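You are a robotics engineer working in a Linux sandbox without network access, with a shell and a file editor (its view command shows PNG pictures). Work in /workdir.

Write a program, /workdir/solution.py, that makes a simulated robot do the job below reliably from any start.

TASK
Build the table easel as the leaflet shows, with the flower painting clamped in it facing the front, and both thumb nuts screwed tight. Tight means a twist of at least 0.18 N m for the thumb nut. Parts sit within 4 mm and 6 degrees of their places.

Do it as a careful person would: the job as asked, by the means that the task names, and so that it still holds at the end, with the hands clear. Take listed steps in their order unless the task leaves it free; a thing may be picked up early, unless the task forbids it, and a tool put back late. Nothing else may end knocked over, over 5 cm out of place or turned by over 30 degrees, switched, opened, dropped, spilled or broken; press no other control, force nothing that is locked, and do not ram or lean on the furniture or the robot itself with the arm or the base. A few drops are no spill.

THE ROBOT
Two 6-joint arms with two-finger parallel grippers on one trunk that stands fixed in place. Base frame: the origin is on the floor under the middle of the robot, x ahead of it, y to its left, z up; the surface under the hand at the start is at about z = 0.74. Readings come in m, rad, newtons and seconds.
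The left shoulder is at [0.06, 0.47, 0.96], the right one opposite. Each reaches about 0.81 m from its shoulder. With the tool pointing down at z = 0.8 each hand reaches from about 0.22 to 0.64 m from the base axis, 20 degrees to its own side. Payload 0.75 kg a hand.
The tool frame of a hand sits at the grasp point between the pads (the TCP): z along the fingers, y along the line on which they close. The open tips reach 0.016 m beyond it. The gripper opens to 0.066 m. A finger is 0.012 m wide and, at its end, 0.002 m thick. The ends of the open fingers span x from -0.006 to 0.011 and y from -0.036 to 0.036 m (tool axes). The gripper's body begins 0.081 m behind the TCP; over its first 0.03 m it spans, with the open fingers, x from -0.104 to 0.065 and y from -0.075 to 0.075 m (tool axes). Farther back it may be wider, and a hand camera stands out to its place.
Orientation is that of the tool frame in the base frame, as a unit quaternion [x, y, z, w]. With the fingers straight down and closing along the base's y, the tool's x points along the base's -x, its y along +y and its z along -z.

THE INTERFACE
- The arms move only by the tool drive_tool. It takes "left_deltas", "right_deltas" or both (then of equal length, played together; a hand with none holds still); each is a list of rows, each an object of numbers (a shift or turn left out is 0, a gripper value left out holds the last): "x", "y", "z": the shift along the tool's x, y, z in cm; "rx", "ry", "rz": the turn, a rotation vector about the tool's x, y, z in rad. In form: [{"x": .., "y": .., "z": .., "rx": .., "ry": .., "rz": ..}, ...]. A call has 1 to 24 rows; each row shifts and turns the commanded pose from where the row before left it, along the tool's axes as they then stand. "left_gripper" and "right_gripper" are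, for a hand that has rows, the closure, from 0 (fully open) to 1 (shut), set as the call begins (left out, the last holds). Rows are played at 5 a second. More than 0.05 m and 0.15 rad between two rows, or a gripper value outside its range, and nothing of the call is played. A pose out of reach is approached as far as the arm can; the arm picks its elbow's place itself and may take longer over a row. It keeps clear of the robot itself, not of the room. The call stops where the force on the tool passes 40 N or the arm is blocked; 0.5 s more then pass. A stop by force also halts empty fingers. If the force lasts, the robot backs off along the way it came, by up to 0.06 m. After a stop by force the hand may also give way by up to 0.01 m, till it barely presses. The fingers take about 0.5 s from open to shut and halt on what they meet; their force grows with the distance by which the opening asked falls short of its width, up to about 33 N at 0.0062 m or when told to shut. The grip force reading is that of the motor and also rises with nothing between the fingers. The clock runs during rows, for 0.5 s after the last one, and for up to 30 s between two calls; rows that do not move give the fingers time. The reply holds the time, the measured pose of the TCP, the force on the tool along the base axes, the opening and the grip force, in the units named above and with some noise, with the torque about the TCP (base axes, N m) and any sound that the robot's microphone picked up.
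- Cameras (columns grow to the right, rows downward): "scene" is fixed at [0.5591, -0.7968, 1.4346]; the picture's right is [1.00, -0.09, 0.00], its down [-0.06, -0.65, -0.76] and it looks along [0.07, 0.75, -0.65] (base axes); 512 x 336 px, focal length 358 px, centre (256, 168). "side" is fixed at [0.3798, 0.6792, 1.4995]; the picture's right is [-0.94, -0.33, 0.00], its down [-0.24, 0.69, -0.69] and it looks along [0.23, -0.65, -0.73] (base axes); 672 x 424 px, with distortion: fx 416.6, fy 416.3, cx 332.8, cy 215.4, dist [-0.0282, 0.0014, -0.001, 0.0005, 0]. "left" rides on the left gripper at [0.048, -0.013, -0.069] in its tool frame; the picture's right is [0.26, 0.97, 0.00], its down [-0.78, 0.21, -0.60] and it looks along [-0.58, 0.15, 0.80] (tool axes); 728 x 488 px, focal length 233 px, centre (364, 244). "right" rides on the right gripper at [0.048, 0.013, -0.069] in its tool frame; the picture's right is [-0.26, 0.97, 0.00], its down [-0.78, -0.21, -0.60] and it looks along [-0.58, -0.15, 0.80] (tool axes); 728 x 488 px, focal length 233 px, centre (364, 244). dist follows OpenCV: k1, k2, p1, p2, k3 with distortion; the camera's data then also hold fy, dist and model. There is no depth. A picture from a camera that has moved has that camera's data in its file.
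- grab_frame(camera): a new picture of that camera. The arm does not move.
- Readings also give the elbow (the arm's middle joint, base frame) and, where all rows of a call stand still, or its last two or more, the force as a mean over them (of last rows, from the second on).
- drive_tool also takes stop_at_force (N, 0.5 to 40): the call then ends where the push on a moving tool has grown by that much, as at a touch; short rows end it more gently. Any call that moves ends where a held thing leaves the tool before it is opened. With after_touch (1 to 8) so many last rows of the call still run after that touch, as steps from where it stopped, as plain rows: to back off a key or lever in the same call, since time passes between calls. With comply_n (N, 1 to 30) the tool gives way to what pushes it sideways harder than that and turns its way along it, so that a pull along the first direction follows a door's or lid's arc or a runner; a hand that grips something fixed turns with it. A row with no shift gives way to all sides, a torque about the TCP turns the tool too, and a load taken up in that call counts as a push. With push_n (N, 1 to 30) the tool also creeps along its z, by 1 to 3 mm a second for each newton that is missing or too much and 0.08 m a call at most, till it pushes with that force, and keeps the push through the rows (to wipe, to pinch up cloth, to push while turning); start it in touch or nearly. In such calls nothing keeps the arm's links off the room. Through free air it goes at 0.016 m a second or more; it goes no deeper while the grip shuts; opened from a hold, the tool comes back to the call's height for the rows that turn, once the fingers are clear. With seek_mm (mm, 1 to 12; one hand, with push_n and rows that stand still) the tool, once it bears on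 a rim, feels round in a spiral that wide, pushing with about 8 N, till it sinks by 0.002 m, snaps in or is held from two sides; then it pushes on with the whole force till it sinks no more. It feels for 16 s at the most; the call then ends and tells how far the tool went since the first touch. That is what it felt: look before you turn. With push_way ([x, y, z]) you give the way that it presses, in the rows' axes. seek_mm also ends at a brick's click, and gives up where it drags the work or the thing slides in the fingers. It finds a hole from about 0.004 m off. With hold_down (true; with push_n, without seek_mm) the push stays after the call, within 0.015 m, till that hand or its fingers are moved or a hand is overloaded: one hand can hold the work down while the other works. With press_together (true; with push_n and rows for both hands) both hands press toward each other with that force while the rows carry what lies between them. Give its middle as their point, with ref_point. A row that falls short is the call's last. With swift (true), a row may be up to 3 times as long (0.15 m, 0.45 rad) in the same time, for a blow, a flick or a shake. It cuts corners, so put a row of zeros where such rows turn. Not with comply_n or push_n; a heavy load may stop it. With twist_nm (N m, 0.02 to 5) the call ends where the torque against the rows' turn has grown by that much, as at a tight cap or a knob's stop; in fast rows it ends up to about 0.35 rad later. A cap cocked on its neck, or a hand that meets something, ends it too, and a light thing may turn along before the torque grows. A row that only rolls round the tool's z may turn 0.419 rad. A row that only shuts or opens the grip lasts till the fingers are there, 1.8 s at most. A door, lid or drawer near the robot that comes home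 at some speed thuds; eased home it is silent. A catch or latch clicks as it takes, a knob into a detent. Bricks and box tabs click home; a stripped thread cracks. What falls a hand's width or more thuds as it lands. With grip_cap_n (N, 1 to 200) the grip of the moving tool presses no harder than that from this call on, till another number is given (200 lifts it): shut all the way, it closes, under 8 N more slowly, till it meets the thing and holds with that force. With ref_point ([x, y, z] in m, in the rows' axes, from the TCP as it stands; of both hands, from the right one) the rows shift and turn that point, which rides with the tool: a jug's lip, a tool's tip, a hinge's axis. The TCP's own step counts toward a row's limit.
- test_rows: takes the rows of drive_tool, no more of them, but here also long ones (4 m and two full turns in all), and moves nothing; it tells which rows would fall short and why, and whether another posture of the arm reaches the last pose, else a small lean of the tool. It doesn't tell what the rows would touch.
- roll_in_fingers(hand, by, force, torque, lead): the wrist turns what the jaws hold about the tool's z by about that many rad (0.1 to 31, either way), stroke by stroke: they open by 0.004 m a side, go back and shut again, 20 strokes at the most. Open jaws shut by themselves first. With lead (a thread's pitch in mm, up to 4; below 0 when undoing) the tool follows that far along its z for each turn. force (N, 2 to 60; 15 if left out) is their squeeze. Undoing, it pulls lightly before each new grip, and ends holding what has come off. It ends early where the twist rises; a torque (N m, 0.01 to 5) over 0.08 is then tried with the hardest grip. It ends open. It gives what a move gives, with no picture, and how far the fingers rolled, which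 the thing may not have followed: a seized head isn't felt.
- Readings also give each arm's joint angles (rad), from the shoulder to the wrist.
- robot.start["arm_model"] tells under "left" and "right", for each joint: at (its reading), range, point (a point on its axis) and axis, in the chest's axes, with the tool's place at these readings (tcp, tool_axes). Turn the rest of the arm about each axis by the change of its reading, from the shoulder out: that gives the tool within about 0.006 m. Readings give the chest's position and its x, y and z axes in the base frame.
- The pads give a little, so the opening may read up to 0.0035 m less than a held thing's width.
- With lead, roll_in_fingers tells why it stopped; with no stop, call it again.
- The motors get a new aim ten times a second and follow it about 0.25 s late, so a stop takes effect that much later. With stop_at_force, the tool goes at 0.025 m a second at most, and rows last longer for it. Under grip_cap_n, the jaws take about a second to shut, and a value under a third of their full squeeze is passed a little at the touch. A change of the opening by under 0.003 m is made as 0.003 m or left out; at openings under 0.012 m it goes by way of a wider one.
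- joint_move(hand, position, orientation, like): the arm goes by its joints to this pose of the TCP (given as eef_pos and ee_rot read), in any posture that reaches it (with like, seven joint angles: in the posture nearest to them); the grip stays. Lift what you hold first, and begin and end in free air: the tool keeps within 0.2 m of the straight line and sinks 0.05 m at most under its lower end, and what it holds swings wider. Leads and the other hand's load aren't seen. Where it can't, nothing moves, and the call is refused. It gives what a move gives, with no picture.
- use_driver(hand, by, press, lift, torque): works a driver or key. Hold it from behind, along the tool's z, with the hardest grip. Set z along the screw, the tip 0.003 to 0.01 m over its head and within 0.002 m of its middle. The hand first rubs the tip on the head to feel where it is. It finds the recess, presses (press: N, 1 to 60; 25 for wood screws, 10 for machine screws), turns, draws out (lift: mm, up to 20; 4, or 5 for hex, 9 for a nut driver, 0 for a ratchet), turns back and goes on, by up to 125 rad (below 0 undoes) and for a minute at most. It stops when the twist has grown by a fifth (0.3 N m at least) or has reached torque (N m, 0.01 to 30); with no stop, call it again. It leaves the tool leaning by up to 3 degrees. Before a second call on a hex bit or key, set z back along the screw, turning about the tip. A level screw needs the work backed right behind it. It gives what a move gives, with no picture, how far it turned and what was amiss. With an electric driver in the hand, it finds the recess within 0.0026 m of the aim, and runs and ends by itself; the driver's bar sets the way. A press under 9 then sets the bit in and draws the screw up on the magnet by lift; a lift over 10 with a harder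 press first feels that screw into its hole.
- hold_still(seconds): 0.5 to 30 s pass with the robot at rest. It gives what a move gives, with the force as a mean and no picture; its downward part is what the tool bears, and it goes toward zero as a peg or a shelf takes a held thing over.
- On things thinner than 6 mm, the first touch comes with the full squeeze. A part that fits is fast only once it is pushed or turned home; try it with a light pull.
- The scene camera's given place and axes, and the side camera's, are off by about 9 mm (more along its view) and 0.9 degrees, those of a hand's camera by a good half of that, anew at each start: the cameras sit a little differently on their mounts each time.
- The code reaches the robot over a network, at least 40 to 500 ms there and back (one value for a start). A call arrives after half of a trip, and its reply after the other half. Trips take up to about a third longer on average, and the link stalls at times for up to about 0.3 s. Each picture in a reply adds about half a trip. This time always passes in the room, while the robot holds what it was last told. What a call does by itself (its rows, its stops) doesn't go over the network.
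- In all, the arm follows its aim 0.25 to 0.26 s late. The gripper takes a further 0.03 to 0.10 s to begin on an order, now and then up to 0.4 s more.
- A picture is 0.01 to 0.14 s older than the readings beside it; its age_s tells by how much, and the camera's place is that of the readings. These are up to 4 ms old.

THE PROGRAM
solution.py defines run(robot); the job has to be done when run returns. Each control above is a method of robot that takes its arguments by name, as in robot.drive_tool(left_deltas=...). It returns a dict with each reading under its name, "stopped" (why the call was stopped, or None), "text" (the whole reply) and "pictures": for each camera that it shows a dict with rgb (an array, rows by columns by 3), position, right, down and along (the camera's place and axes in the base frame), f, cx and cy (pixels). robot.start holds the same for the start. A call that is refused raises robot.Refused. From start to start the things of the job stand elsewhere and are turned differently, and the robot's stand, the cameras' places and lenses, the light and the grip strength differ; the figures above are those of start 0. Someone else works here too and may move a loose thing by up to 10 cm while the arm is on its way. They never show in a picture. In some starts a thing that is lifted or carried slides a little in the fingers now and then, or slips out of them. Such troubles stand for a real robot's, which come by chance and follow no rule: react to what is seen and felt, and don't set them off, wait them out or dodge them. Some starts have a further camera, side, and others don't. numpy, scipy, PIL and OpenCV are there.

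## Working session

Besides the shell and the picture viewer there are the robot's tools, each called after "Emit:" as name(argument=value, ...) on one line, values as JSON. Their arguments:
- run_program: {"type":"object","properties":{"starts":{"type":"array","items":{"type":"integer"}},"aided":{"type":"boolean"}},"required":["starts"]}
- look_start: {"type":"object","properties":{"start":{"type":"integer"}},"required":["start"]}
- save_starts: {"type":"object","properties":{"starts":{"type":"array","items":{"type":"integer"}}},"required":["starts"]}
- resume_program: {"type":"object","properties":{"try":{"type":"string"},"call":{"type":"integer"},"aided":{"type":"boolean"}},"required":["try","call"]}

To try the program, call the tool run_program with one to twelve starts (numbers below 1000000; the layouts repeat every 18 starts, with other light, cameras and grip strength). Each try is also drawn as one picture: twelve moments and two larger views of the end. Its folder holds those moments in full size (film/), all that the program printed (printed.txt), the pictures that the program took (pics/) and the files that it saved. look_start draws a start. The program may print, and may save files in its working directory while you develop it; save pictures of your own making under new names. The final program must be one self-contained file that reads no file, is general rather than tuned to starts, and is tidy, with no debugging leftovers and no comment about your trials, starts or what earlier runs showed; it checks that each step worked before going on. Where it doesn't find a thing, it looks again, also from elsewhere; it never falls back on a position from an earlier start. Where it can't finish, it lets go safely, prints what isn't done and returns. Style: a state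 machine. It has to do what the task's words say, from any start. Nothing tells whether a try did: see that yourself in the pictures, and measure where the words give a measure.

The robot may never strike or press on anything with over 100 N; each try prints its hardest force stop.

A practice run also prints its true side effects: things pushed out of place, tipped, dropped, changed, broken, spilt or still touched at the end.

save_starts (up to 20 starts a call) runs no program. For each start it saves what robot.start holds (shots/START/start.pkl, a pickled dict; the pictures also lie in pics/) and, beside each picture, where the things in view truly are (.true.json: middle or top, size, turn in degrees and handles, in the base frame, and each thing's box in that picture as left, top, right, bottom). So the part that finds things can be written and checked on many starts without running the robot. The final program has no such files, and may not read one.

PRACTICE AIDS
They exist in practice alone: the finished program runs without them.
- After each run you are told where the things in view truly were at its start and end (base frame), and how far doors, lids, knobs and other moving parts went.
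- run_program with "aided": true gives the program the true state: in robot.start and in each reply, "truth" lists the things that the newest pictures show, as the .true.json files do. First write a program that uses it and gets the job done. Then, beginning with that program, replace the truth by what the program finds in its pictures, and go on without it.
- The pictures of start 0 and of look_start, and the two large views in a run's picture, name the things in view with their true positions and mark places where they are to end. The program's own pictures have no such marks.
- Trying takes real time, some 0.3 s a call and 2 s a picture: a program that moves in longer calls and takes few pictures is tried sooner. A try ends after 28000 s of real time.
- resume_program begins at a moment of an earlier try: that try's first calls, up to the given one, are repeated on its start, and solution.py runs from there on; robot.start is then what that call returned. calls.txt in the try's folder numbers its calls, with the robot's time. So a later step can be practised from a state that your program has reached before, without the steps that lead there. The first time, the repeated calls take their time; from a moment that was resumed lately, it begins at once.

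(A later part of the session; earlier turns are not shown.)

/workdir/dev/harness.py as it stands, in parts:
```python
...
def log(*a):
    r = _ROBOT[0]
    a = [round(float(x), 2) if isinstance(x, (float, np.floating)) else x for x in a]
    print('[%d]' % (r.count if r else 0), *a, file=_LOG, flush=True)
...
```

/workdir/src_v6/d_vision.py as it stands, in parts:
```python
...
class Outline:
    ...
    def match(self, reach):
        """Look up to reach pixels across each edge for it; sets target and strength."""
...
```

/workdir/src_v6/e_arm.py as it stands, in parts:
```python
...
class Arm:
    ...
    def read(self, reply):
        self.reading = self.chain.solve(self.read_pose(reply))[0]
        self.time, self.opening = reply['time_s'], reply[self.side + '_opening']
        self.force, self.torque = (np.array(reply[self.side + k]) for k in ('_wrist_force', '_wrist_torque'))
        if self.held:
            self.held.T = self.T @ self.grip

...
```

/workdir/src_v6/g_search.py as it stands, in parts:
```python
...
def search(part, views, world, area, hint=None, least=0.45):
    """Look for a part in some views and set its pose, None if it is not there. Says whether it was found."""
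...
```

```bash
cd /workdir; sed -n 276,446p runs/058_start310/log.txt | cut -c1-190
```

```text
[350] == spot4 t=815
[355] spot ledge 1.01 [0.1 0.2 0. ] 0.35
[356] == choose4 t=827
[356] plan ledge left 1.44 inf 0 [-7.5 84.  14. ] [ 0.   0.5 -0.9  1.  -0.1  0.  -0.  -0.9 -0.5]
[356] == take4 t=827
[360]   confirm [0.0, 0.84]
[360] reach ledge 0.84 [-0.3 -0.6 -0.8] [-1.2  0.6  0.5  0.   0.4  0.1]
[364]   confirm [0.0, 0.55, 0.49]
[364] reach ledge 0.55 [ 0.2 -0.1 -0.1] [ 1.3 -0.2  0.1 -0.2 -0.4  0.2]
[367] at grasp [ 0.2 -0.5  0.4 -0.1 -0.1 -0. ]
[368] shut 50.7 21.2
[370] hold [0.4, 0.44, 0.33] 161 [-0.3 -0.3 -1.2  0.2  7.  -0.4]
[371] == carry4 t=859
[372] glance 0.93 [-0.9  2.5 -0.9]
[372] carry 0.0 0 [-25.5  11.8 102.8 -83.6  39.1 102. ]
[372] raised 5
[378] == align4 t=891
[380] hold [0.15, 0.75] 400 [ 0.5  0.2  0.1 -0.5 13.9  0.5]
[380] see [ -0.5   6.4 214.2  14.2  -0.7   0.4] ba90/200 up81/98 up77/203 st73/16 st68/26 le74/391 50.7
[383] hold [0.12, 0.74] 387 [ 0.  -0.1 -0.1  0.3 11.1  0. ]
[383] see [ -0.5   1.  172.4  11.5  -0.2  -0.6] ba83/200 up68/138 up45/167 st83/15 st70/24 le73/399 50.7
[389] hold [0.15, 0.83] 369 [ 0.2 -0.  -0.1  0.2 10.6 -0.4]
[389] see [  0.1   4.5 173.3  10.5   0.5   1. ] ba90/200 up63/147 up45/156 st84/16 st75/25 le83/393 50.7
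[395] hold [0.15, 0.87] 344 [ 0.1 -0.  -0.1 -0.2 10.7  0.4]
[395] see [ -0.6   3.7 173.7  10.4  -0.9  -0.2] ba89/200 up57/160 up45/145 st85/18 st62/24 le87/378 50.7
[396] == enter4 t=910
[397]   in 169.0 [ -0.2  -0.7 166.5   0.2   0.1   0. ] [-2.5  1.8  0.3] [0. 0. 0.]
[398]   in 164.2 [  0.4  -0.5 164.4   0.2  -0.2   0.1] [-2.  -0.1  1.1] [0. 0. 0.]
[399]   in 162.4 [  0.9  -0.4 160.1   0.3   0.1   0.2] [-1.1 -0.1 -0.6] [0. 0. 0.]
[400]   in 158.1 [  0.4   0.2 158.8  -0.1  -0.2   0. ] [-2.   0.3 -0.1] [0. 0. 0.]
[401]   in 156.8 [ -0.    0.6 159.   -0.3  -0.1  -0. ] [ 1.5  0.2 -0.6] [-0.  0. -0.]
[402]   in 155.0 [ -0.2   0.2 156.4  -0.1  -0.   -0.1] [-1.1  1.4 -0.2] [-0.  0. -0.]
[403]   in 152.4 [ -0.1  -0.  154.    0.    0.1  -0.1] [-2.5  2.1  0.8] [-0.  0. -0.]
[404]   in 150.0 [ -0.3  -0.  153.1  -0.2  -0.   -0.2] [-1.8  1.2  1. ] [-0.  0. -0.]
[405]   in 147.1 [ -0.1   0.1 151.7  -0.5  -0.1  -0.1] [-2.3  1.3  1. ] [-0.  0. -0.]
[406]   in 143.7 [  0.3   0.4 148.5  -0.5  -0.5  -0.1] [-1.9  0.6  2.1] [-0.  0. -0.]
[408] see [  0.7   0.5 142.1   3.5  -0.8   0.4] ba89/200 up62/128 up69/93 st84/16 st66/24 le89/329 50.7
[410]   in 164.0 [ -1.3  -0.6 164.9  -0.3  -0.1  -0.2] [-0.2  0.   1.1] [-0.  0. -0.]
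[411]   in 162.9 [ -0.8   0.2 162.8  -0.2  -0.   -0.2] [-0.8 -0.3  1.1] [-0.  0. -0.]
[412]   in 160.8 [  0.6   0.2 162.2  -0.1  -0.1   0.1] [-1.7 -0.9  1.4] [-0.  0. -0.]
[413]   in 160.2 [  0.2   0.1 162.5  -0.2  -0.1   0.2] [-1.8  1.3  3.1] [-0.  0. -0.]
[414]   in 160.5 [  0.8  -0.6 159.5   0.2  -0.1   0.1] [-1.1 -0.3 -0.4] [-0.  0. -0.]
[415]   in 157.5 [  0.2  -0.  158.6  -0.2   0.    0.2] [ 0.7 -1.2  0.3] [-0.  0. -0.]
[416]   in 154.6 [ -0.2   0.1 157.5  -0.1  -0.1   0.1] [-1.6  0.3  1.4] [-0. -0. -0.]
[417]   in 151.5 [ -0.6   0.5 155.7  -0.3  -0.3   0. ] [-0.9 -1.   3.2] [ 0.2 -0.1  0. ]
[418]   in 147.7 [ -0.2   0.4 148.7   0.1  -0.    0. ] [-2.  -1.1  1.7] [ 0.1 -0.   0. ]
[420] see [ -1.2  -0.  143.2   3.1  -0.6  -1.1] ba80/200 up65/133 up69/96 st80/17 st75/25 le89/325 50.7
[422]   in 159.0 [ -1.1   0.6 156.9   0.1   0.2  -0.2] [-0.4  0.6 -1. ] [ 0.1 -0.   0. ]
[423]   in 154.9 [ -0.4   0.5 155.8  -0.1  -0.1   0.1] [-1.5  1.   0.5] [ 0.1 -0.   0. ]
[424]   in 153.8 [ -0.5   0.5 154.1  -0.1  -0.1  -0.1] [-2.7 -0.1  1.1] [ 0. -0.  0.]
[425]   in 152.1 [  0.2   0.1 151.8  -0.1  -0.1   0.1] [-1.4  1.3  1.2] [ 0. -0.  0.]
[426]   in 149.8 [ -0.    0.6 149.6   0.   -0.1  -0.1] [-1.9  0.6  0.8] [ 0. -0.  0.]
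[428] see [  0.9   1.7 144.    3.4  -0.1  -1.3] ba81/200 up64/137 up71/92 st83/15 st75/26 le90/326 50.7
[431] see [ -3.7   0.1 154.7   4.2   1.3   1.8] ba90/200 up58/148 up59/94 st78/16 st28/18 le86/328 50.7
[433]   in 161.2 [ -0.3  -0.9 159.    0.4   0.3  -0.1] [-1.7  0.6  0. ] [ 0. -0.  0.]
[434]   in 157.0 [ -0.3  -0.1 157.8   0.1   0.2  -0. ] [-2.3  0.   1.3] [ 0. -0.  0.]
[435]   in 155.8 [  0.    0.5 157.   -0.1   0.1  -0.1] [-1.6  0.3  1.4] [ 0. -0.  0.]
[436]   in 153.0 [ -0.5  -1.2 151.6   0.   -0.   -0.1] [-2.   1.5  1.2] [ 0. -0.  0.]
[437]   in 147.6 [ -1.3  -0.3 151.2  -0.5  -0.3  -0.1] [-2.4  0.5  1.3] [ 0.6  0.4 -0. ]
[438]   in 145.2 [ -1.2  -0.3 148.6  -0.2  -0.3  -0.1] [-3.1  0.1  2.4] [ 1.1  0.8 -0. ]
[440] see [ -2.9  -1.8 142.5   3.   -0.8  -1. ] ba80/200 up64/136 up72/92 st85/17 st85/25 le89/325 50.7
[442]   in 161.6 [  0.   -0.2 162.3  -0.    0.    0. ] [-2.1  1.4  0.1] [ 0.  0. -0.]
[443]   in 160.3 [ -0.5  -0.3 160.1  -0.   -0.1  -0.1] [-2.7  0.3 -0.3] [ 0.  0. -0.]
[444]   in 158.1 [  0.4  -0.1 160.2  -0.1  -0.1   0.1] [-1.  -0.2  0.2] [ 0.  0. -0.]
[445]   in 156.2 [  0.5   0.8 157.9  -0.1  -0.    0.1] [-1.9  1.1  1.4] [-0.  -0.3  0. ]
[446]   in 153.9 [  0.   -0.1 154.9  -0.3  -0.2   0.1] [-2.4  1.1  0.9] [-0.  -0.1  0. ]
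[447]   in 150.9 [ -0.4  -0.7 150.8   0.3  -0.1  -0.1] [-2.4  0.8  0.6] [-0.  -0.1  0. ]
[449] hold [0.4, 0.86] 308 [ 0.   0.   0.1 -0.2  4.4 -0.1]
[449] see [ -0.6   2.6 146.2   4.    0.2   0.6] ba90/200 up62/133 up57/96 st85/18 st57/18 le86/327 50.7
[452] see [  1.6   0.4 161.3   3.1   0.9   0.8] ba91/200 up67/138 up68/85 st85/17 st0/20 le93/316 50.7
[453]   in 159.3 [  1.6   1.  161.2  -0.1   0.1   0.2] [-2.1  0.9  2.5] [-0. -0.  0.]
[454]   in 159.2 [  0.1  -0.  161.4  -0.3  -0.2   0.1] [-2.2  1.4  2.5] [-0. -0.  0.]
[455]   in 159.4 [  0.1   0.8 161.2  -0.2  -0.3  -0.1] [ 0.  -1.2  5.1] [-0. -0.  0.]
[456]   in 159.2 [  0.5   0.5 161.2  -0.2  -0.2   0.1] [ 1.2 -1.2  3.9] [-0. -0.  0.]
[457]   in 159.2 [  0.4  -0.3 161.5  -0.4  -0.1   0.1] [-2.2  2.2  3.6] [-0. -0.  0.]
[458]   in 157.5 [  0.3   0.7 161.2  -0.3  -0.3  -0.1] [ 0.1 -1.2  4.6] [-0.  -0.1  0. ]
[459]   in 155.2 [  1.   -0.3 161.9  -1.   -0.5   0. ] [-2.   1.2  5. ] [-0.5 -0.2 -0. ]
[460]   in 153.9 [  1.2  -0.1 161.6  -0.8  -0.5   0.2] [0.9 0.  6.1] [-1.1 -0.4 -0. ]
[462] see [  1.6   0.4 159.    0.3  -0.5   0.2] ba91/200 up66/127 up72/84 st77/15 st54/19 le89/319 50.7
[464]   in 158.5 [ -0.6   0.3 157.2  -0.1   0.1  -0.1] [-1.9  1.8  1.2] [-0.5 -0.2 -0. ]
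[465]   in 155.2 [ -0.7   0.7 157.   -0.4   0.   -0.1] [-2.1  1.3  3. ] [-0.1 -0.3  0. ]
[466]   in 153.0 [ -0.7   0.6 153.5  -0.   -0.1  -0.1] [-2.7  0.9  2.1] [-0.1 -0.2  0. ]
[467]   in 149.5 [  0.1   0.7 151.   -0.5  -0.3   0. ] [-2.   2.1  2.1] [-0.  -0.3  0. ]
[468]   in 147.0 [  0.4   0.2 144.9   0.2   0.1   0.1] [ 0.5  1.8 -0.3] [-0.  -0.1  0. ]
[470] see [  0.4   3.6 147.7  -2.2  -0.3  -0.4] ba87/200 up63/133 up69/97 st77/15 st59/24 le90/308 50.7
[470] == insert4 t=991
[471]   in 144.7 [  1.1   1.8 140.5   0.4   0.1   0.4] [ 1.8  0.5 -4.8] [-0.  -0.1  0. ]
[472]   in 135.5 [  1.7   1.9 136.8  -0.4   0.    0.3] [-2.8  5.1  1.3] [-0. -0.  0.]
[473]   in 130.8 [  2.4  -0.4 133.1  -0.4  -0.1   0.2] [-3.9  4.4  1.7] [-1.8 -0.4 -0. ]
[474]   in 127.1 [  1.3   1.3 129.4  -0.3  -0.3   0.5] [0.2 2.6 1.4] [-2.2 -1.6 -0. ]
[475]   in 123.4 [  1.1   0.2 125.   -0.4  -0.    0.4] [-2.9  5.   2.1] [-1.1 -0.8 -0. ]
[476]   in 119.0 [  0.9   0.5 120.5  -0.2  -0.    0.5] [-3.9  3.9  1.2] [-0.6 -0.4 -0. ]
[477]   in 114.5 [  0.9   0.9 114.5  -0.2  -0.    0.3] [-3.6  4.6  2.3] [-0.3 -0.2 -0. ]
[478]   in 108.5 [  0.8   0.6 108.7  -0.1  -0.2   0.2] [-2.9  5.5  1.6] [-0.1 -0.1 -0. ]
[479]   in 102.7 [  0.6  -0.  103.3  -0.   -0.    0.1] [-3.7  4.5  2.9] [-0.1 -0.1 -0. ]
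[480]   in 97.3 [ 0.4  0.6 98.5 -0.   0.2  0. ] [-3.5  4.3  2.4] [-0. -0. -0.]
[481]   in 92.5 [ 1.   0.2 92.4  0.1  0.2  0.1] [-3.7  5.8  2.1] [-0. -0. -0.]
[482]   in 86.4 [ 0.9 -0.5 86.7 -0.  -0.   0. ] [-4.3  5.3  3.3] [-0. -0. -0.]
[483]   in 80.7 [ 0.8  0.  81.9 -0.1 -0.1  0.1] [-3.2  6.4  2.9] [-0. -0. -0.]
[484]   in 75.9 [ 1.   0.1 81.8 -0.2 -0.2  0.2] [-4.4  6.2  4.6] [-0.3 -0.2 -0. ]
[485]   in 73.8 [ 0.9 -0.4 82.2 -0.4 -0.5  0.1] [-4.7  6.6  5. ] [-0.8 -0.1 -0. ]
[486]   in 74.2 [ 1.1 -0.5 82.5 -0.4 -0.6  0.2] [-4.5  5.9  3.7] [-1.4 -0.1 -0. ]
[488] see [ 0.   2.3 78.5  1.1 -0.3 -0.2] ba85/200 up65/133 up11/83 st52/14 st50/23 le86/301 50.7
[489]   in 70.5 [ 1.3  0.4 86.9 -0.9 -1.1 -0.2] [-6.8  6.   6.6] [-2.  -0.6 -0. ]
[490]   in 89.9 [-0.4 -0.3 85.7  0.4  0.3  0.4] [ 3.8  0.  -6.2] [-1.4 -0.4 -0. ]
[491]   in 82.7 [-2.3 -0.9 83.1  0.2 -0.   0.1] [ 1.1  0.1 -0.9] [-0.7 -0.2 -0. ]
[492]   in 78.1 [-2.6 -0.8 82.6  0.  -0.2 -0.2] [-3.7  4.6  2.6] [0.9 1.1 0. ]
[493]   in 75.6 [-2.5 -1.3 83.3 -0.2 -0.5 -0.3] [-4.1  4.4  4.6] [2.3 2.8 0. ]
[494]   in 75.3 [-2.4 -2.2 84.2 -0.4 -0.5 -0.5] [-5.2  3.8  4.4] [3.5 5.2 0.1]
[495]   in 76.2 [-2.5 -2.2 84.4 -0.4 -0.6 -0.5] [-5.3  2.5  3.3] [3.5 5.7 0.1]
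[497] see [-1.2  0.4 79.5  2.7  0.  -0.1] ba80/200 up64/130 up66/80 st76/14 st48/22 le87/306 50.7
[498] STOP drive_tool stopped in row 2 (left hand): the arm was blocked (forearm on something outside); the commanded pose is now the measured one
[498]   in 71.5 [ 0.5 -1.8 93.4 -0.7 -1.1 -1. ] [ 0.6 -0.4 -1.4] [1.3 4.4 0. ]
[499]   in 96.4 [-1.5 -1.  97.6  0.3 -0.1 -0.4] [ 3.4 -1.3 -9.3] [0.2 0.7 0. ]
[500]   in 94.6 [ -2.7   0.7 103.1  -0.5  -0.2  -0.5] [-1.4 -0.3  0.2] [2.4 1.  0. ]
[501]   in 98.1 [ -0.5  -0.3 103.   -0.4  -0.4  -0.4] [-2.5  0.7 -0.4] [2.3 1.  0. ]
[502]   in 96.0 [  0.7  -0.7 103.3  -0.5  -0.5  -0.5] [-3.   0.5 -1.1] [1.9 1.1 0. ]
[503]   in 95.3 [  1.2  -0.3 103.4  -0.7  -0.5  -0.3] [ 1.6 -0.8 -1.3] [1.3 1.  0. ]
[504]   in 95.4 [  1.1  -0.3 103.6  -0.8  -0.6  -0.3] [ 1.  -1.1 -1.5] [0.7 1.  0. ]
[506] see [ 0.2 -0.2 98.9  3.3 -0.4  0.3] ba87/200 up58/126 up39/79 st0/12 st0/27 le91/309 50.7
[507]   in 90.9 [  1.6   0.6 109.3  -1.1  -1.1  -0.5] [-4.3  2.   2.2] [-0.1  0.2  0. ]
[508]   in 112.3 [ -3.6   0.2 110.2   0.1   0.   -0.3] [  5.1  -3.6 -10. ] [2.8 1.1 0. ]
[509]   in 107.2 [ -3.8  -1.2 111.1  -0.5  -0.3  -0.9] [-1.7  0.2 -1.7] [4.1 2.6 0.1]
[510]   in 106.1 [ -1.8  -1.  110.9  -0.5  -0.3  -0.5] [-2.6 -0.7 -2.2] [3.1 2.4 0. ]
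[511]   in 103.9 [ -1.4  -0.9 111.1  -0.6  -0.3  -0.6] [-2.1  0.6 -0.6] [3.4 3.  0.1]
[512]   in 103.1 [ -1.5  -0.5 111.   -0.6  -0.4  -0.6] [-1.5 -0.3  0.8] [3.8 3.3 0.1]
[513]   in 103.0 [  0.   -1.  111.4  -0.8  -0.6  -0.5] [-2.3  0.5  0.3] [2.9 3.  0.1]
[515] see [  1.1   0.5 108.    2.1  -0.7   0.1] ba88/200 up54/119 up37/82 st0/14 st0/21 le91/298 50.7
[516]   in 100.0 [  2.3   1.8 112.4  -0.9  -0.8  -0.4] [-4.1  1.9  0.6] [1.6 0.9 0. ]
[517]   in 115.4 [  0.4  -0.6 120.1  -0.6  -0.4  -0.1] [ 3.8 -2.7 -7.8] [0.6 0.4 0. ]
[518]   in 117.1 [ -0.2  -0.5 119.7  -0.4  -0.5  -0.1] [ 4.1 -3.5 -6.6] [0.6 0.4 0. ]
[519]   in 114.7 [  0.2   0.2 118.6  -0.2  -0.2  -0.1] [ 1.3 -1.2 -2.4] [0.6 0.4 0. ]
[520]   in 111.6 [  0.2   0.6 118.5  -0.4  -0.1  -0.2] [-2.4  0.4 -0.1] [0.6 0.4 0. ]
[521]   in 110.5 [ -0.5   0.4 118.2  -0.4  -0.4  -0.2] [-1.9  0.5  0.4] [0.7 0.4 0. ]
[522]   in 110.2 [  0.5   0.3 116.2  -0.5  -0.3  -0.2] [-2.4  1.1  0.5] [0.7 0.3 0. ]
[523]   in 108.2 [  1.    0.2 115.3  -0.5  -0.1   0. ] [-1.6  0.5  0.3] [0.3 0.1 0. ]
[524]   in 107.3 [  0.1   0.1 113.6  -0.5  -0.4  -0.2] [-3.   0.3  0.9] [0.3 0.1 0. ]
[525]   in 105.6 [  0.3   0.1 113.   -0.4  -0.5   0. ] [-3.   1.6  1.2] [0.3 0.1 0. ]
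[526]   in 105.0 [  0.6   0.1 112.7  -0.7  -0.4   0.1] [-0.9 -0.9 -1.2] [0.3 0.1 0. ]
[527]   in 104.7 [  0.4   0.1 112.5  -0.7  -0.5  -0.1] [-3.5  2.   1.2] [0.3 0.1 0. ]
[529] see [  0.5   1.2 108.8   1.3  -0.8   0.5] ba86/200 up52/120 up34/81 st0/15 st0/22 le93/306 50.7
[530]   in 100.8 [  2.8   1.2 110.1  -0.4  -0.5   0.1] [-3.5  1.9  1.7] [-1.5 -1.6 -0. ]
[531] TROUBLE the ledge sticks 110 mm short of its place
[531] == recover4 t=1057
[533] see [  1.1   0.7 107.8   2.2  -0.9   0.7] ba87/200 up54/120 up36/83 st0/15 st7/23 le92/307 50.7
[534]   in 113.8 [  0.3   0.9 119.5  -0.3  -0.6   0.1] [-2.8  1.1 -1. ] [0. 0. 0.]
[535]   in 125.5 [  0.    0.6 123.3   0.2  -0.1   0.1] [ 3.9 -3.8 -6.1] [0. 0. 0.]
[536]   in 129.3 [ -0.4   0.1 126.9   0.2   0.2   0. ] [ 4.4 -2.4 -7.2] [ 0.  0. -0.]
[537]   in 132.9 [ -0.8   0.4 129.7   0.1   0.4  -0.2] [ 3.5 -3.  -6.6] [ 0.3 -0.1 -0. ]
[538]   in 135.7 [ -0.3  -0.2 131.4   0.3   0.2  -0.3] [ 3.2 -1.6 -6.3] [ 0.3 -0.1 -0. ]
[539]   in 139.4 [  0.3   0.2 136.3   0.2   0.2   0.1] [ 3.8 -2.3 -5.8] [ 0.3 -0.1 -0. ]
[540]   in 142.3 [  1.1   0.6 140.6  -0.1   0.2   0.1] [ 3.7 -3.1 -6.5] [ 0.2 -0.  -0. ]
[541]   in 146.6 [  0.7   1.2 147.1  -0.3   0.1   0. ] [ 3.3 -2.7 -5.7] [ 0.1 -0.  -0. ]
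[542]   in 153.1 [ -0.1   0.6 153.   -0.3  -0.2  -0. ] [ 3.6 -1.7 -5.9] [ 0. -0. -0.]
[543]   in 159.0 [  0.    0.5 159.9  -0.1  -0.1  -0. ] [ 2.7 -1.7 -4.9] [ 0. -0. -0.]
[544]   in 165.9 [ -1.6   0.4 166.9  -0.   -0.   -0.1] [ 3.8 -3.  -6.4] [ 0. -0. -0.]
[545]   in 172.9 [ -0.8   1.  174.8   0.1   0.1  -0.1] [ 2.9 -2.2 -4.9] [ 0. -0. -0.]
[546]   in 180.8 [  0.2   0.1 180.9   0.2   0.1   0.1] [ 3.7 -2.2 -4.4] [ 0. -0. -0.]
[547]   in 186.9 [  1.3  -0.1 184.7   0.2  -0.    0. ] [ 2.5 -1.6 -4.7] [-0.6 -0.2  0. ]
[548]   in 190.7 [  0.7  -0.3 192.3  -0.2  -0.    0.1] [ 3.9 -2.4 -5.3] [-0.3 -0.1  0. ]
[554] sight [0.31, 0.31, 0.31]
[554] sight [0.31, 0.3, 0.3]
[556] sight [0.33, 0.33, 0.33]
[556] sight [0.32, 0.33, 0.33]
[558] sight [0.35, 0.3, 0.3]
[558] sight [0.31, 0.3, 0.3]
[558] TROUBLE the base is not to be seen
[559] == recover4 t=1125
[559] == set_down4 t=1125
[559] rest [430.  287.5 747.1   0.    0.   -0.2] 12.91 12.96 345.25
[559] set down ledge [430.  287.5 747.1   0.   -0.   -0.2]
```

```bash
cd /workdir; cat dev/row.py; python dev/row.py 400 058_start310 0470_see 0497_see 0529_see 0533_see
```

```text
import cv2,numpy as np,sys
h=int(sys.argv[1]); d='/workdir/runs/'+sys.argv[2]+'/'
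ims=[cv2.imread(d+f+'.jpg') for f in sys.argv[3:]]
cv2.imwrite('/workdir/v/a.png',np.hstack([cv2.resize(im,(int(im.shape[1]*h/im.shape[0]),h),interpolation=cv2.INTER_AREA) for im in ims]))
```

```bash
cd /workdir; python - <<'E'
import cv2,numpy as np
d='runs/058_start310/'
ims=[cv2.imread(d+f+'.jpg') for f in ['0408_see','0470_see','0488_see','0529_see']]
print([i.shape for i in ims])
w=1000
cv2.imwrite('v/a.png',np.vstack([cv2.resize(im,(w,int(im.shape[0]*w/im.shape[1])),interpolation=cv2.INTER_AREA) for im in ims]))
E
```

```text
[(1440, 2880, 3), (1440, 2880, 3), (1440, 2880, 3), (1440, 2880, 3)]
```

View /workdir/v/a.png

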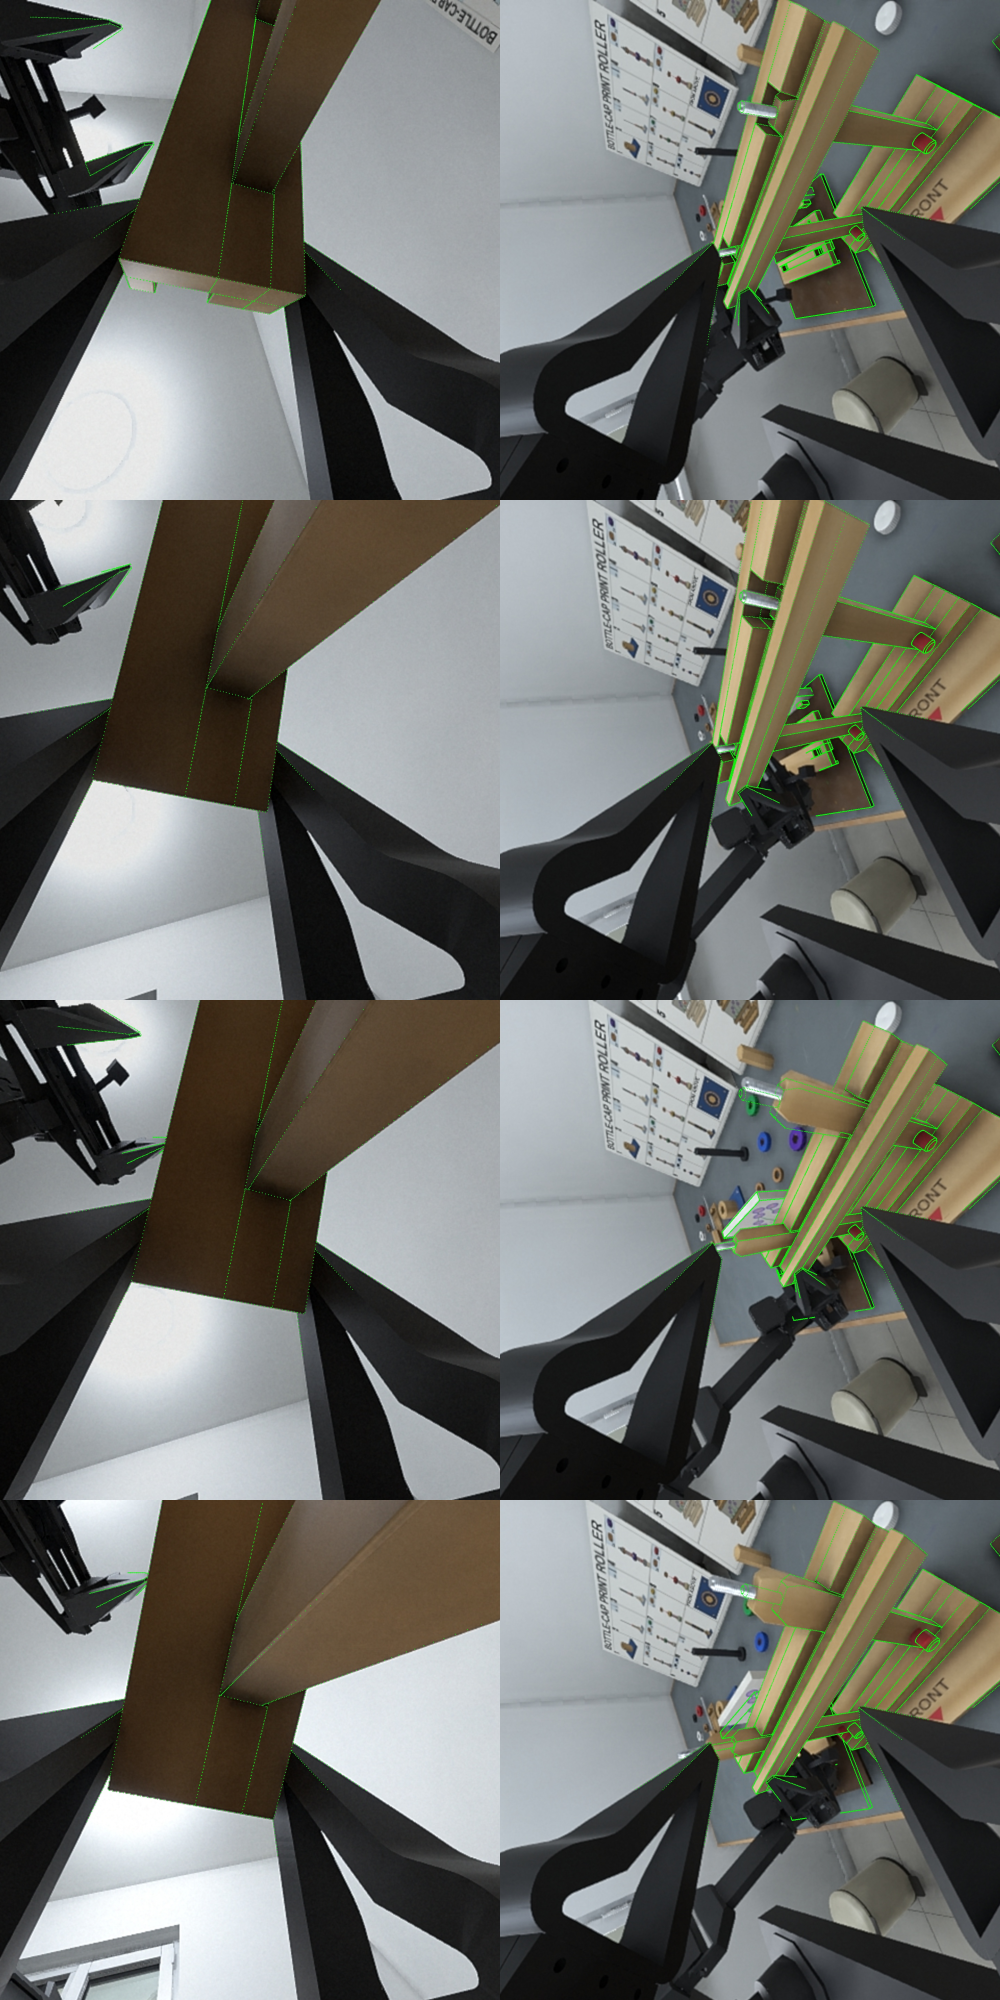

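```bash
cd /workdir; cat > dev/u40.py <<'E'
import re,glob,sys,numpy as np
rows=[]
for d in sorted(glob.glob('runs/0[45]*_start*')):
    try: L=open(d+'/log.txt').read().split('\n')
    except: continue
    cur=None
    for l in L:
        m=re.match(r'\[\d+\] plan (ledge) (\w+) (\S+) (\S+) (\S+) \[(.*?)\] \[(.*?)\]',l)
        if m: cur=dict(d=d[5:],arm=m[2],y=float(m[6].split()[1]),tz=[float(x) for x in m[7].split()][6:],sw=[],f=None,sees=0,st='')
        if cur:
            m=re.match(r'\[\d+\] shut (\S+) (\S+)',l)
            if m: cur['f']=float(m[2])
            m=re.match(r'\[\d+\] hold \[.*?\] \d+ \[(.*?)\]',l)
            if m: cur['sw'].append(cur['st'][0]+'%d'%round(float(m[1].split()[4])))
            m=re.match(r'\[\d+\] == (\w+?)\d',l)
            if m: cur['st']=m[1]
            if ' see ' in l and cur['st']=='enter': cur['sees']+=1
            if re.search(r'== (release|recover|set_down)',l):
                rows.append(cur); cur=None
for r in sorted(rows,key=lambda r:r['f'] or 0):
    print(r['d'],r['arm'][0],r['y'],r['f'],r['tz'],' '.join(r['sw']),'enter',r['sees'],r['st'])
E
python dev/u40.py
```

```text
044_start6 l 84.0 None [0.1, 0.9, -0.5]  enter 0 recover
056_start114 l 84.0 None [0.1, 0.9, -0.5]  enter 0 recover
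058_start315 l 84.0 None [0.2, -0.8, -0.5]  enter 0 recover
047_start12 l 84.0 20.1 [-0.1, -0.9, -0.5] t0 enter 1 release
045_start14 l 84.0 20.7 [-0.0, -0.8, -0.6] t0 a11 a-6 enter 1 recover
045_start14 l 0.0 21.0 [0.0, 0.1, -1.0] t0 enter 0 set_down
045_start14 l 84.0 21.0 [0.0, -0.9, -0.5]  enter 0 recover
056_start117 l 84.0 21.0 [0.2, -0.8, -0.5] t1 a2 a1 a0 enter 1 release
058_start315 l 84.0 21.1 [0.2, -0.8, -0.6] t0 a0 a0 a0 enter 1 release
058_start310 l 84.0 21.2 [-0.0, -0.9, -0.5] t7 a14 a11 a11 a11 e4 enter 9 recover
056_start201 l 84.0 21.3 [0.0, -0.9, -0.5] t0 enter 0 recover
056_start201 l 84.0 21.4 [0.0, -0.9, -0.5] t0 a6 a0 a0 enter 1 release
056_start221 l 84.0 21.7 [-0.0, -0.9, -0.5] t0 a17 a2 a0 a0 enter 1 release
045_start15 l 0.0 22.7 [0.0, 0.0, -1.0] t0 enter 0 set_down
050_start106 l 84.0 22.8 [0.3, -0.8, -0.5] t0 a9 a4 a0 a0 enter 1 release
056_start116 l 84.0 22.9 [0.2, 0.7, -0.7] t0 a0 a0 a0 enter 1 release
058_start318 l 84.0 22.9 [-0.1, -0.9, -0.5] t0 a1 a1 a0 enter 1 release
045_start15 l 84.0 23.4 [0.0, -0.6, -0.8] t-7 enter 1 release
048_start43 l 84.0 23.9 [-0.0, -0.9, -0.5] t0 a0 a0 enter 1 release
057_start303 l 92.0 24.4 [0.0, -0.5, -0.9] t0 a0 enter 1 release
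057_start303 l 0.0 24.6 [0.0, 0.4, -0.9] t0 enter 0 set_down
057_start303 l -84.0 24.7 [0.0, 0.0, -1.0] t0 enter 0 set_down
057_start303 l 0.0 24.7 [0.0, 0.0, -1.0] t0 enter 0 set_down
057_start303 l -84.0 24.7 [0.0, 0.0, -1.0] t0 enter 0 set_down
057_start303 l -84.0 24.8 [0.0, -0.3, -1.0] t0 enter 0 set_down
057_start303 l -84.0 24.8 [0.0, -0.3, -1.0] t0 enter 0 set_down
057_start303 l 0.0 24.8 [0.0, 0.3, -1.0] t0 enter 0 set_down
057_start303 l 0.0 24.9 [0.0, -0.3, -1.0] t0 enter 0 set_down
057_start303 l -84.0 24.9 [0.0, -0.3, -1.0] t0 enter 0 set_down
057_start303 l 0.0 25.0 [0.0, 0.3, -1.0] t0 enter 0 set_down
057_start303 l -84.0 25.1 [0.0, 0.0, -1.0] t0 enter 0 set_down
057_start303 l 0.0 25.1 [0.0, 0.4, -0.9] t0 enter 0 set_down
057_start303 l -84.0 25.1 [0.0, -0.1, -1.0] t0 enter 0 set_down
050_start110 l 84.0 25.2 [-0.1, -0.9, -0.5] t0 a0 a0 a0 enter 1 release
057_start303 l -84.0 25.2 [0.0, -0.1, -1.0] t0 enter 0 set_down
057_start303 l -84.0 25.3 [0.0, 0.0, -1.0] t0 enter 0 set_down
057_start307 l 84.0 25.3 [0.0, -0.9, -0.5] t0 a0 enter 1 release
058_start311 l 84.0 25.5 [-0.0, -0.9, -0.5] t0 a0 a0 enter 1 release
058_start309 l 84.0 25.9 [0.1, -0.9, -0.5] t0 a0 a0 a0 a0 enter 1 release
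044_start11 l 84.0 26.0 [0.0, -0.9, -0.5] t0 enter 1 release
058_start312 l 84.0 26.2 [0.1, 0.9, -0.5] t0 a0 a0 a0 enter 1 release
057_start305 l 84.0 26.4 [-0.0, -0.9, -0.5] t0 a0 a0 enter 1 release
045_start16 l 84.0 26.5 [0.2, -0.7, -0.7] t0 enter 1 recover
048_start52 l 84.0 26.6 [0.2, -0.7, -0.7] t0 a0 a0 enter 1 release
050_start103 l 84.0 27.7 [-0.1, -0.9, -0.5] t0 a1 a0 enter 1 release
044_start5 l 84.0 27.8 [-0.0, -0.9, -0.5] t0 enter 1 release
056_start112 l 84.0 27.8 [-0.0, -0.9, -0.5] t0 a0 a0 enter 1 release
050_start107 l 84.0 28.1 [-0.0, -0.9, -0.5] t0 a-3 a-6 a-5 a-7 e0 i-6 i2 enter 1 release
052_start107 l 84.0 28.1 [0.0, -0.7, -0.7] t0 a4 a0 a0 a0 enter 1 release
052_start107 l 84.0 28.2 [-0.0, -0.9, -0.5] t0 enter 0 recover
056_start113 l 84.0 28.3 [-0.0, -0.9, -0.5] t0 a0 a0 enter 1 release
048_start40 l 84.0 28.6 [-0.0, -0.9, -0.5] t1 a0 a0 enter 1 release
048_start49 l 84.0 28.9 [-0.1, -0.9, -0.5] t0 a6 a0 a0 enter 1 release
058_start314 l 84.0 28.9 [0.2, 0.7, -0.7] t0 enter 1 release
056_start115 l 84.0 29.3 [-0.0, -0.8, -0.6] t0 a6 a0 enter 1 release
047_start3 l 84.0 29.7 [0.0, -0.9, -0.5] t0 enter 1 release
047_start9 l 84.0 29.7 [0.2, -0.8, -0.5] t0 enter 1 release
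045_start13 l 84.0 30.1 [-0.1, -0.9, -0.5] t0 enter 1 release
056_start114 l 84.0 31.6 [0.1, 0.7, -0.7] t0 a0 a0 a0 enter 1 release
056_start200 l 84.0 31.8 [-0.0, -0.9, -0.5] t0 a0 a0 e5 enter 2 release
050_start109 l 84.0 32.3 [0.0, -0.9, -0.5] t0 a0 a0 enter 1 release
050_start105 l 92.0 32.4 [0.0, -0.7, -0.7] t0 a0 a0 enter 1 release
050_start108 l 84.0 32.5 [-0.0, -0.9, -0.5] t0 a0 a0 enter 1 release
054_start104 l 92.0 32.5 [-0.0, -0.9, -0.5] t0 a9 a0 a0 a0 enter 1 release
050_start104 l 0.0 32.6 [0.0, 0.1, -1.0] t0 enter 0 set_down
057_start306 l 84.0 32.6 [0.0, -0.7, -0.7] t0 a-1 enter 1 release
050_start101 l 84.0 32.7 [0.0, -0.9, -0.5] t0 a0 a0 enter 1 release
058_start313 l 84.0 32.7 [-0.0, -0.8, -0.6] t0 a0 a0 a0 enter 1 release
047_start17 l 84.0 32.8 [-0.0, -0.9, -0.5] t0 enter 1 release
048_start38 l 84.0 32.8 [-0.0, -0.9, -0.5] t0 a5 a0 a0 a0 enter 1 release
050_start100 l 84.0 32.8 [-0.0, -0.9, -0.5] t0 a0 a0 enter 1 release
047_start8 l 84.0 32.9 [0.2, 0.7, -0.7] t0 enter 1 release
050_start111 l 84.0 32.9 [0.0, -0.6, -0.8] t0 a0 enter 1 release
056_start125 l 84.0 32.9 [-0.0, -0.9, -0.5] t0 a5 a0 a0 enter 1 release
044_start6 l 84.0 33.0 [0.1, 0.8, -0.6] t0 enter 1 release
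045_start18 l 84.0 33.0 [-0.0, -0.9, -0.5] t0 enter 1 release
057_start300 l 84.0 33.0 [-0.1, -0.9, -0.5] t0 enter 0 recover
057_start306 l 84.0 33.0 [-0.0, -0.9, -0.5] t0 enter 0 recover
058_start308 l 84.0 33.0 [-0.0, -0.9, -0.5] t0 a0 a0 enter 1 release
044_start18 l 84.0 33.1 [-0.0, -0.9, -0.5] t0 enter 1 release
050_start104 l 84.0 33.1 [0.0, -0.9, -0.5] t0 a-2 a0 a-1 a-1 e-14 e-14 enter 2 recover
050_start105 l 0.0 33.1 [0.0, -0.1, -1.0] t0 enter 0 set_down
051_start104 l 84.0 33.1 [0.0, -0.9, -0.5] t10 a16 enter 0 recover
048_start47 l 84.0 33.2 [0.0, -0.7, -0.7] t0 enter 1 release
058_start317 l 84.0 33.2 [0.0, -0.9, -0.5] t0 a0 a0 a0 enter 1 release
050_start102 l 84.0 33.3 [-0.1, -0.9, -0.5] t0 a0 a0 enter 1 release
053_start104 l 84.0 33.3 [0.0, -0.9, -0.5] t0 a1 a0 a0 enter 1 release
057_start300 l 92.0 33.3 [-0.1, -0.9, -0.5] t0 a0 a0 a0 enter 1 release
048_start36 l 84.0 33.4 [-0.0, -0.9, -0.5] t0 a0 a0 enter 1 release
050_start105 l 84.0 33.4 [-0.0, -0.9, -0.5] t0 enter 0 recover
047_start10 l 84.0 33.5 [-0.0, -0.9, -0.5] t0 enter 1 release
056_start219 l 84.0 33.5 [0.0, -0.9, -0.5] t0 a6 a0 enter 1 release
058_start316 l 84.0 33.5 [-0.0, -0.9, -0.5] t0 a0 a0 enter 1 release
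048_start41 l 84.0 33.6 [-0.0, -0.9, -0.5] t0 a0 a0 a0 enter 1 release
```

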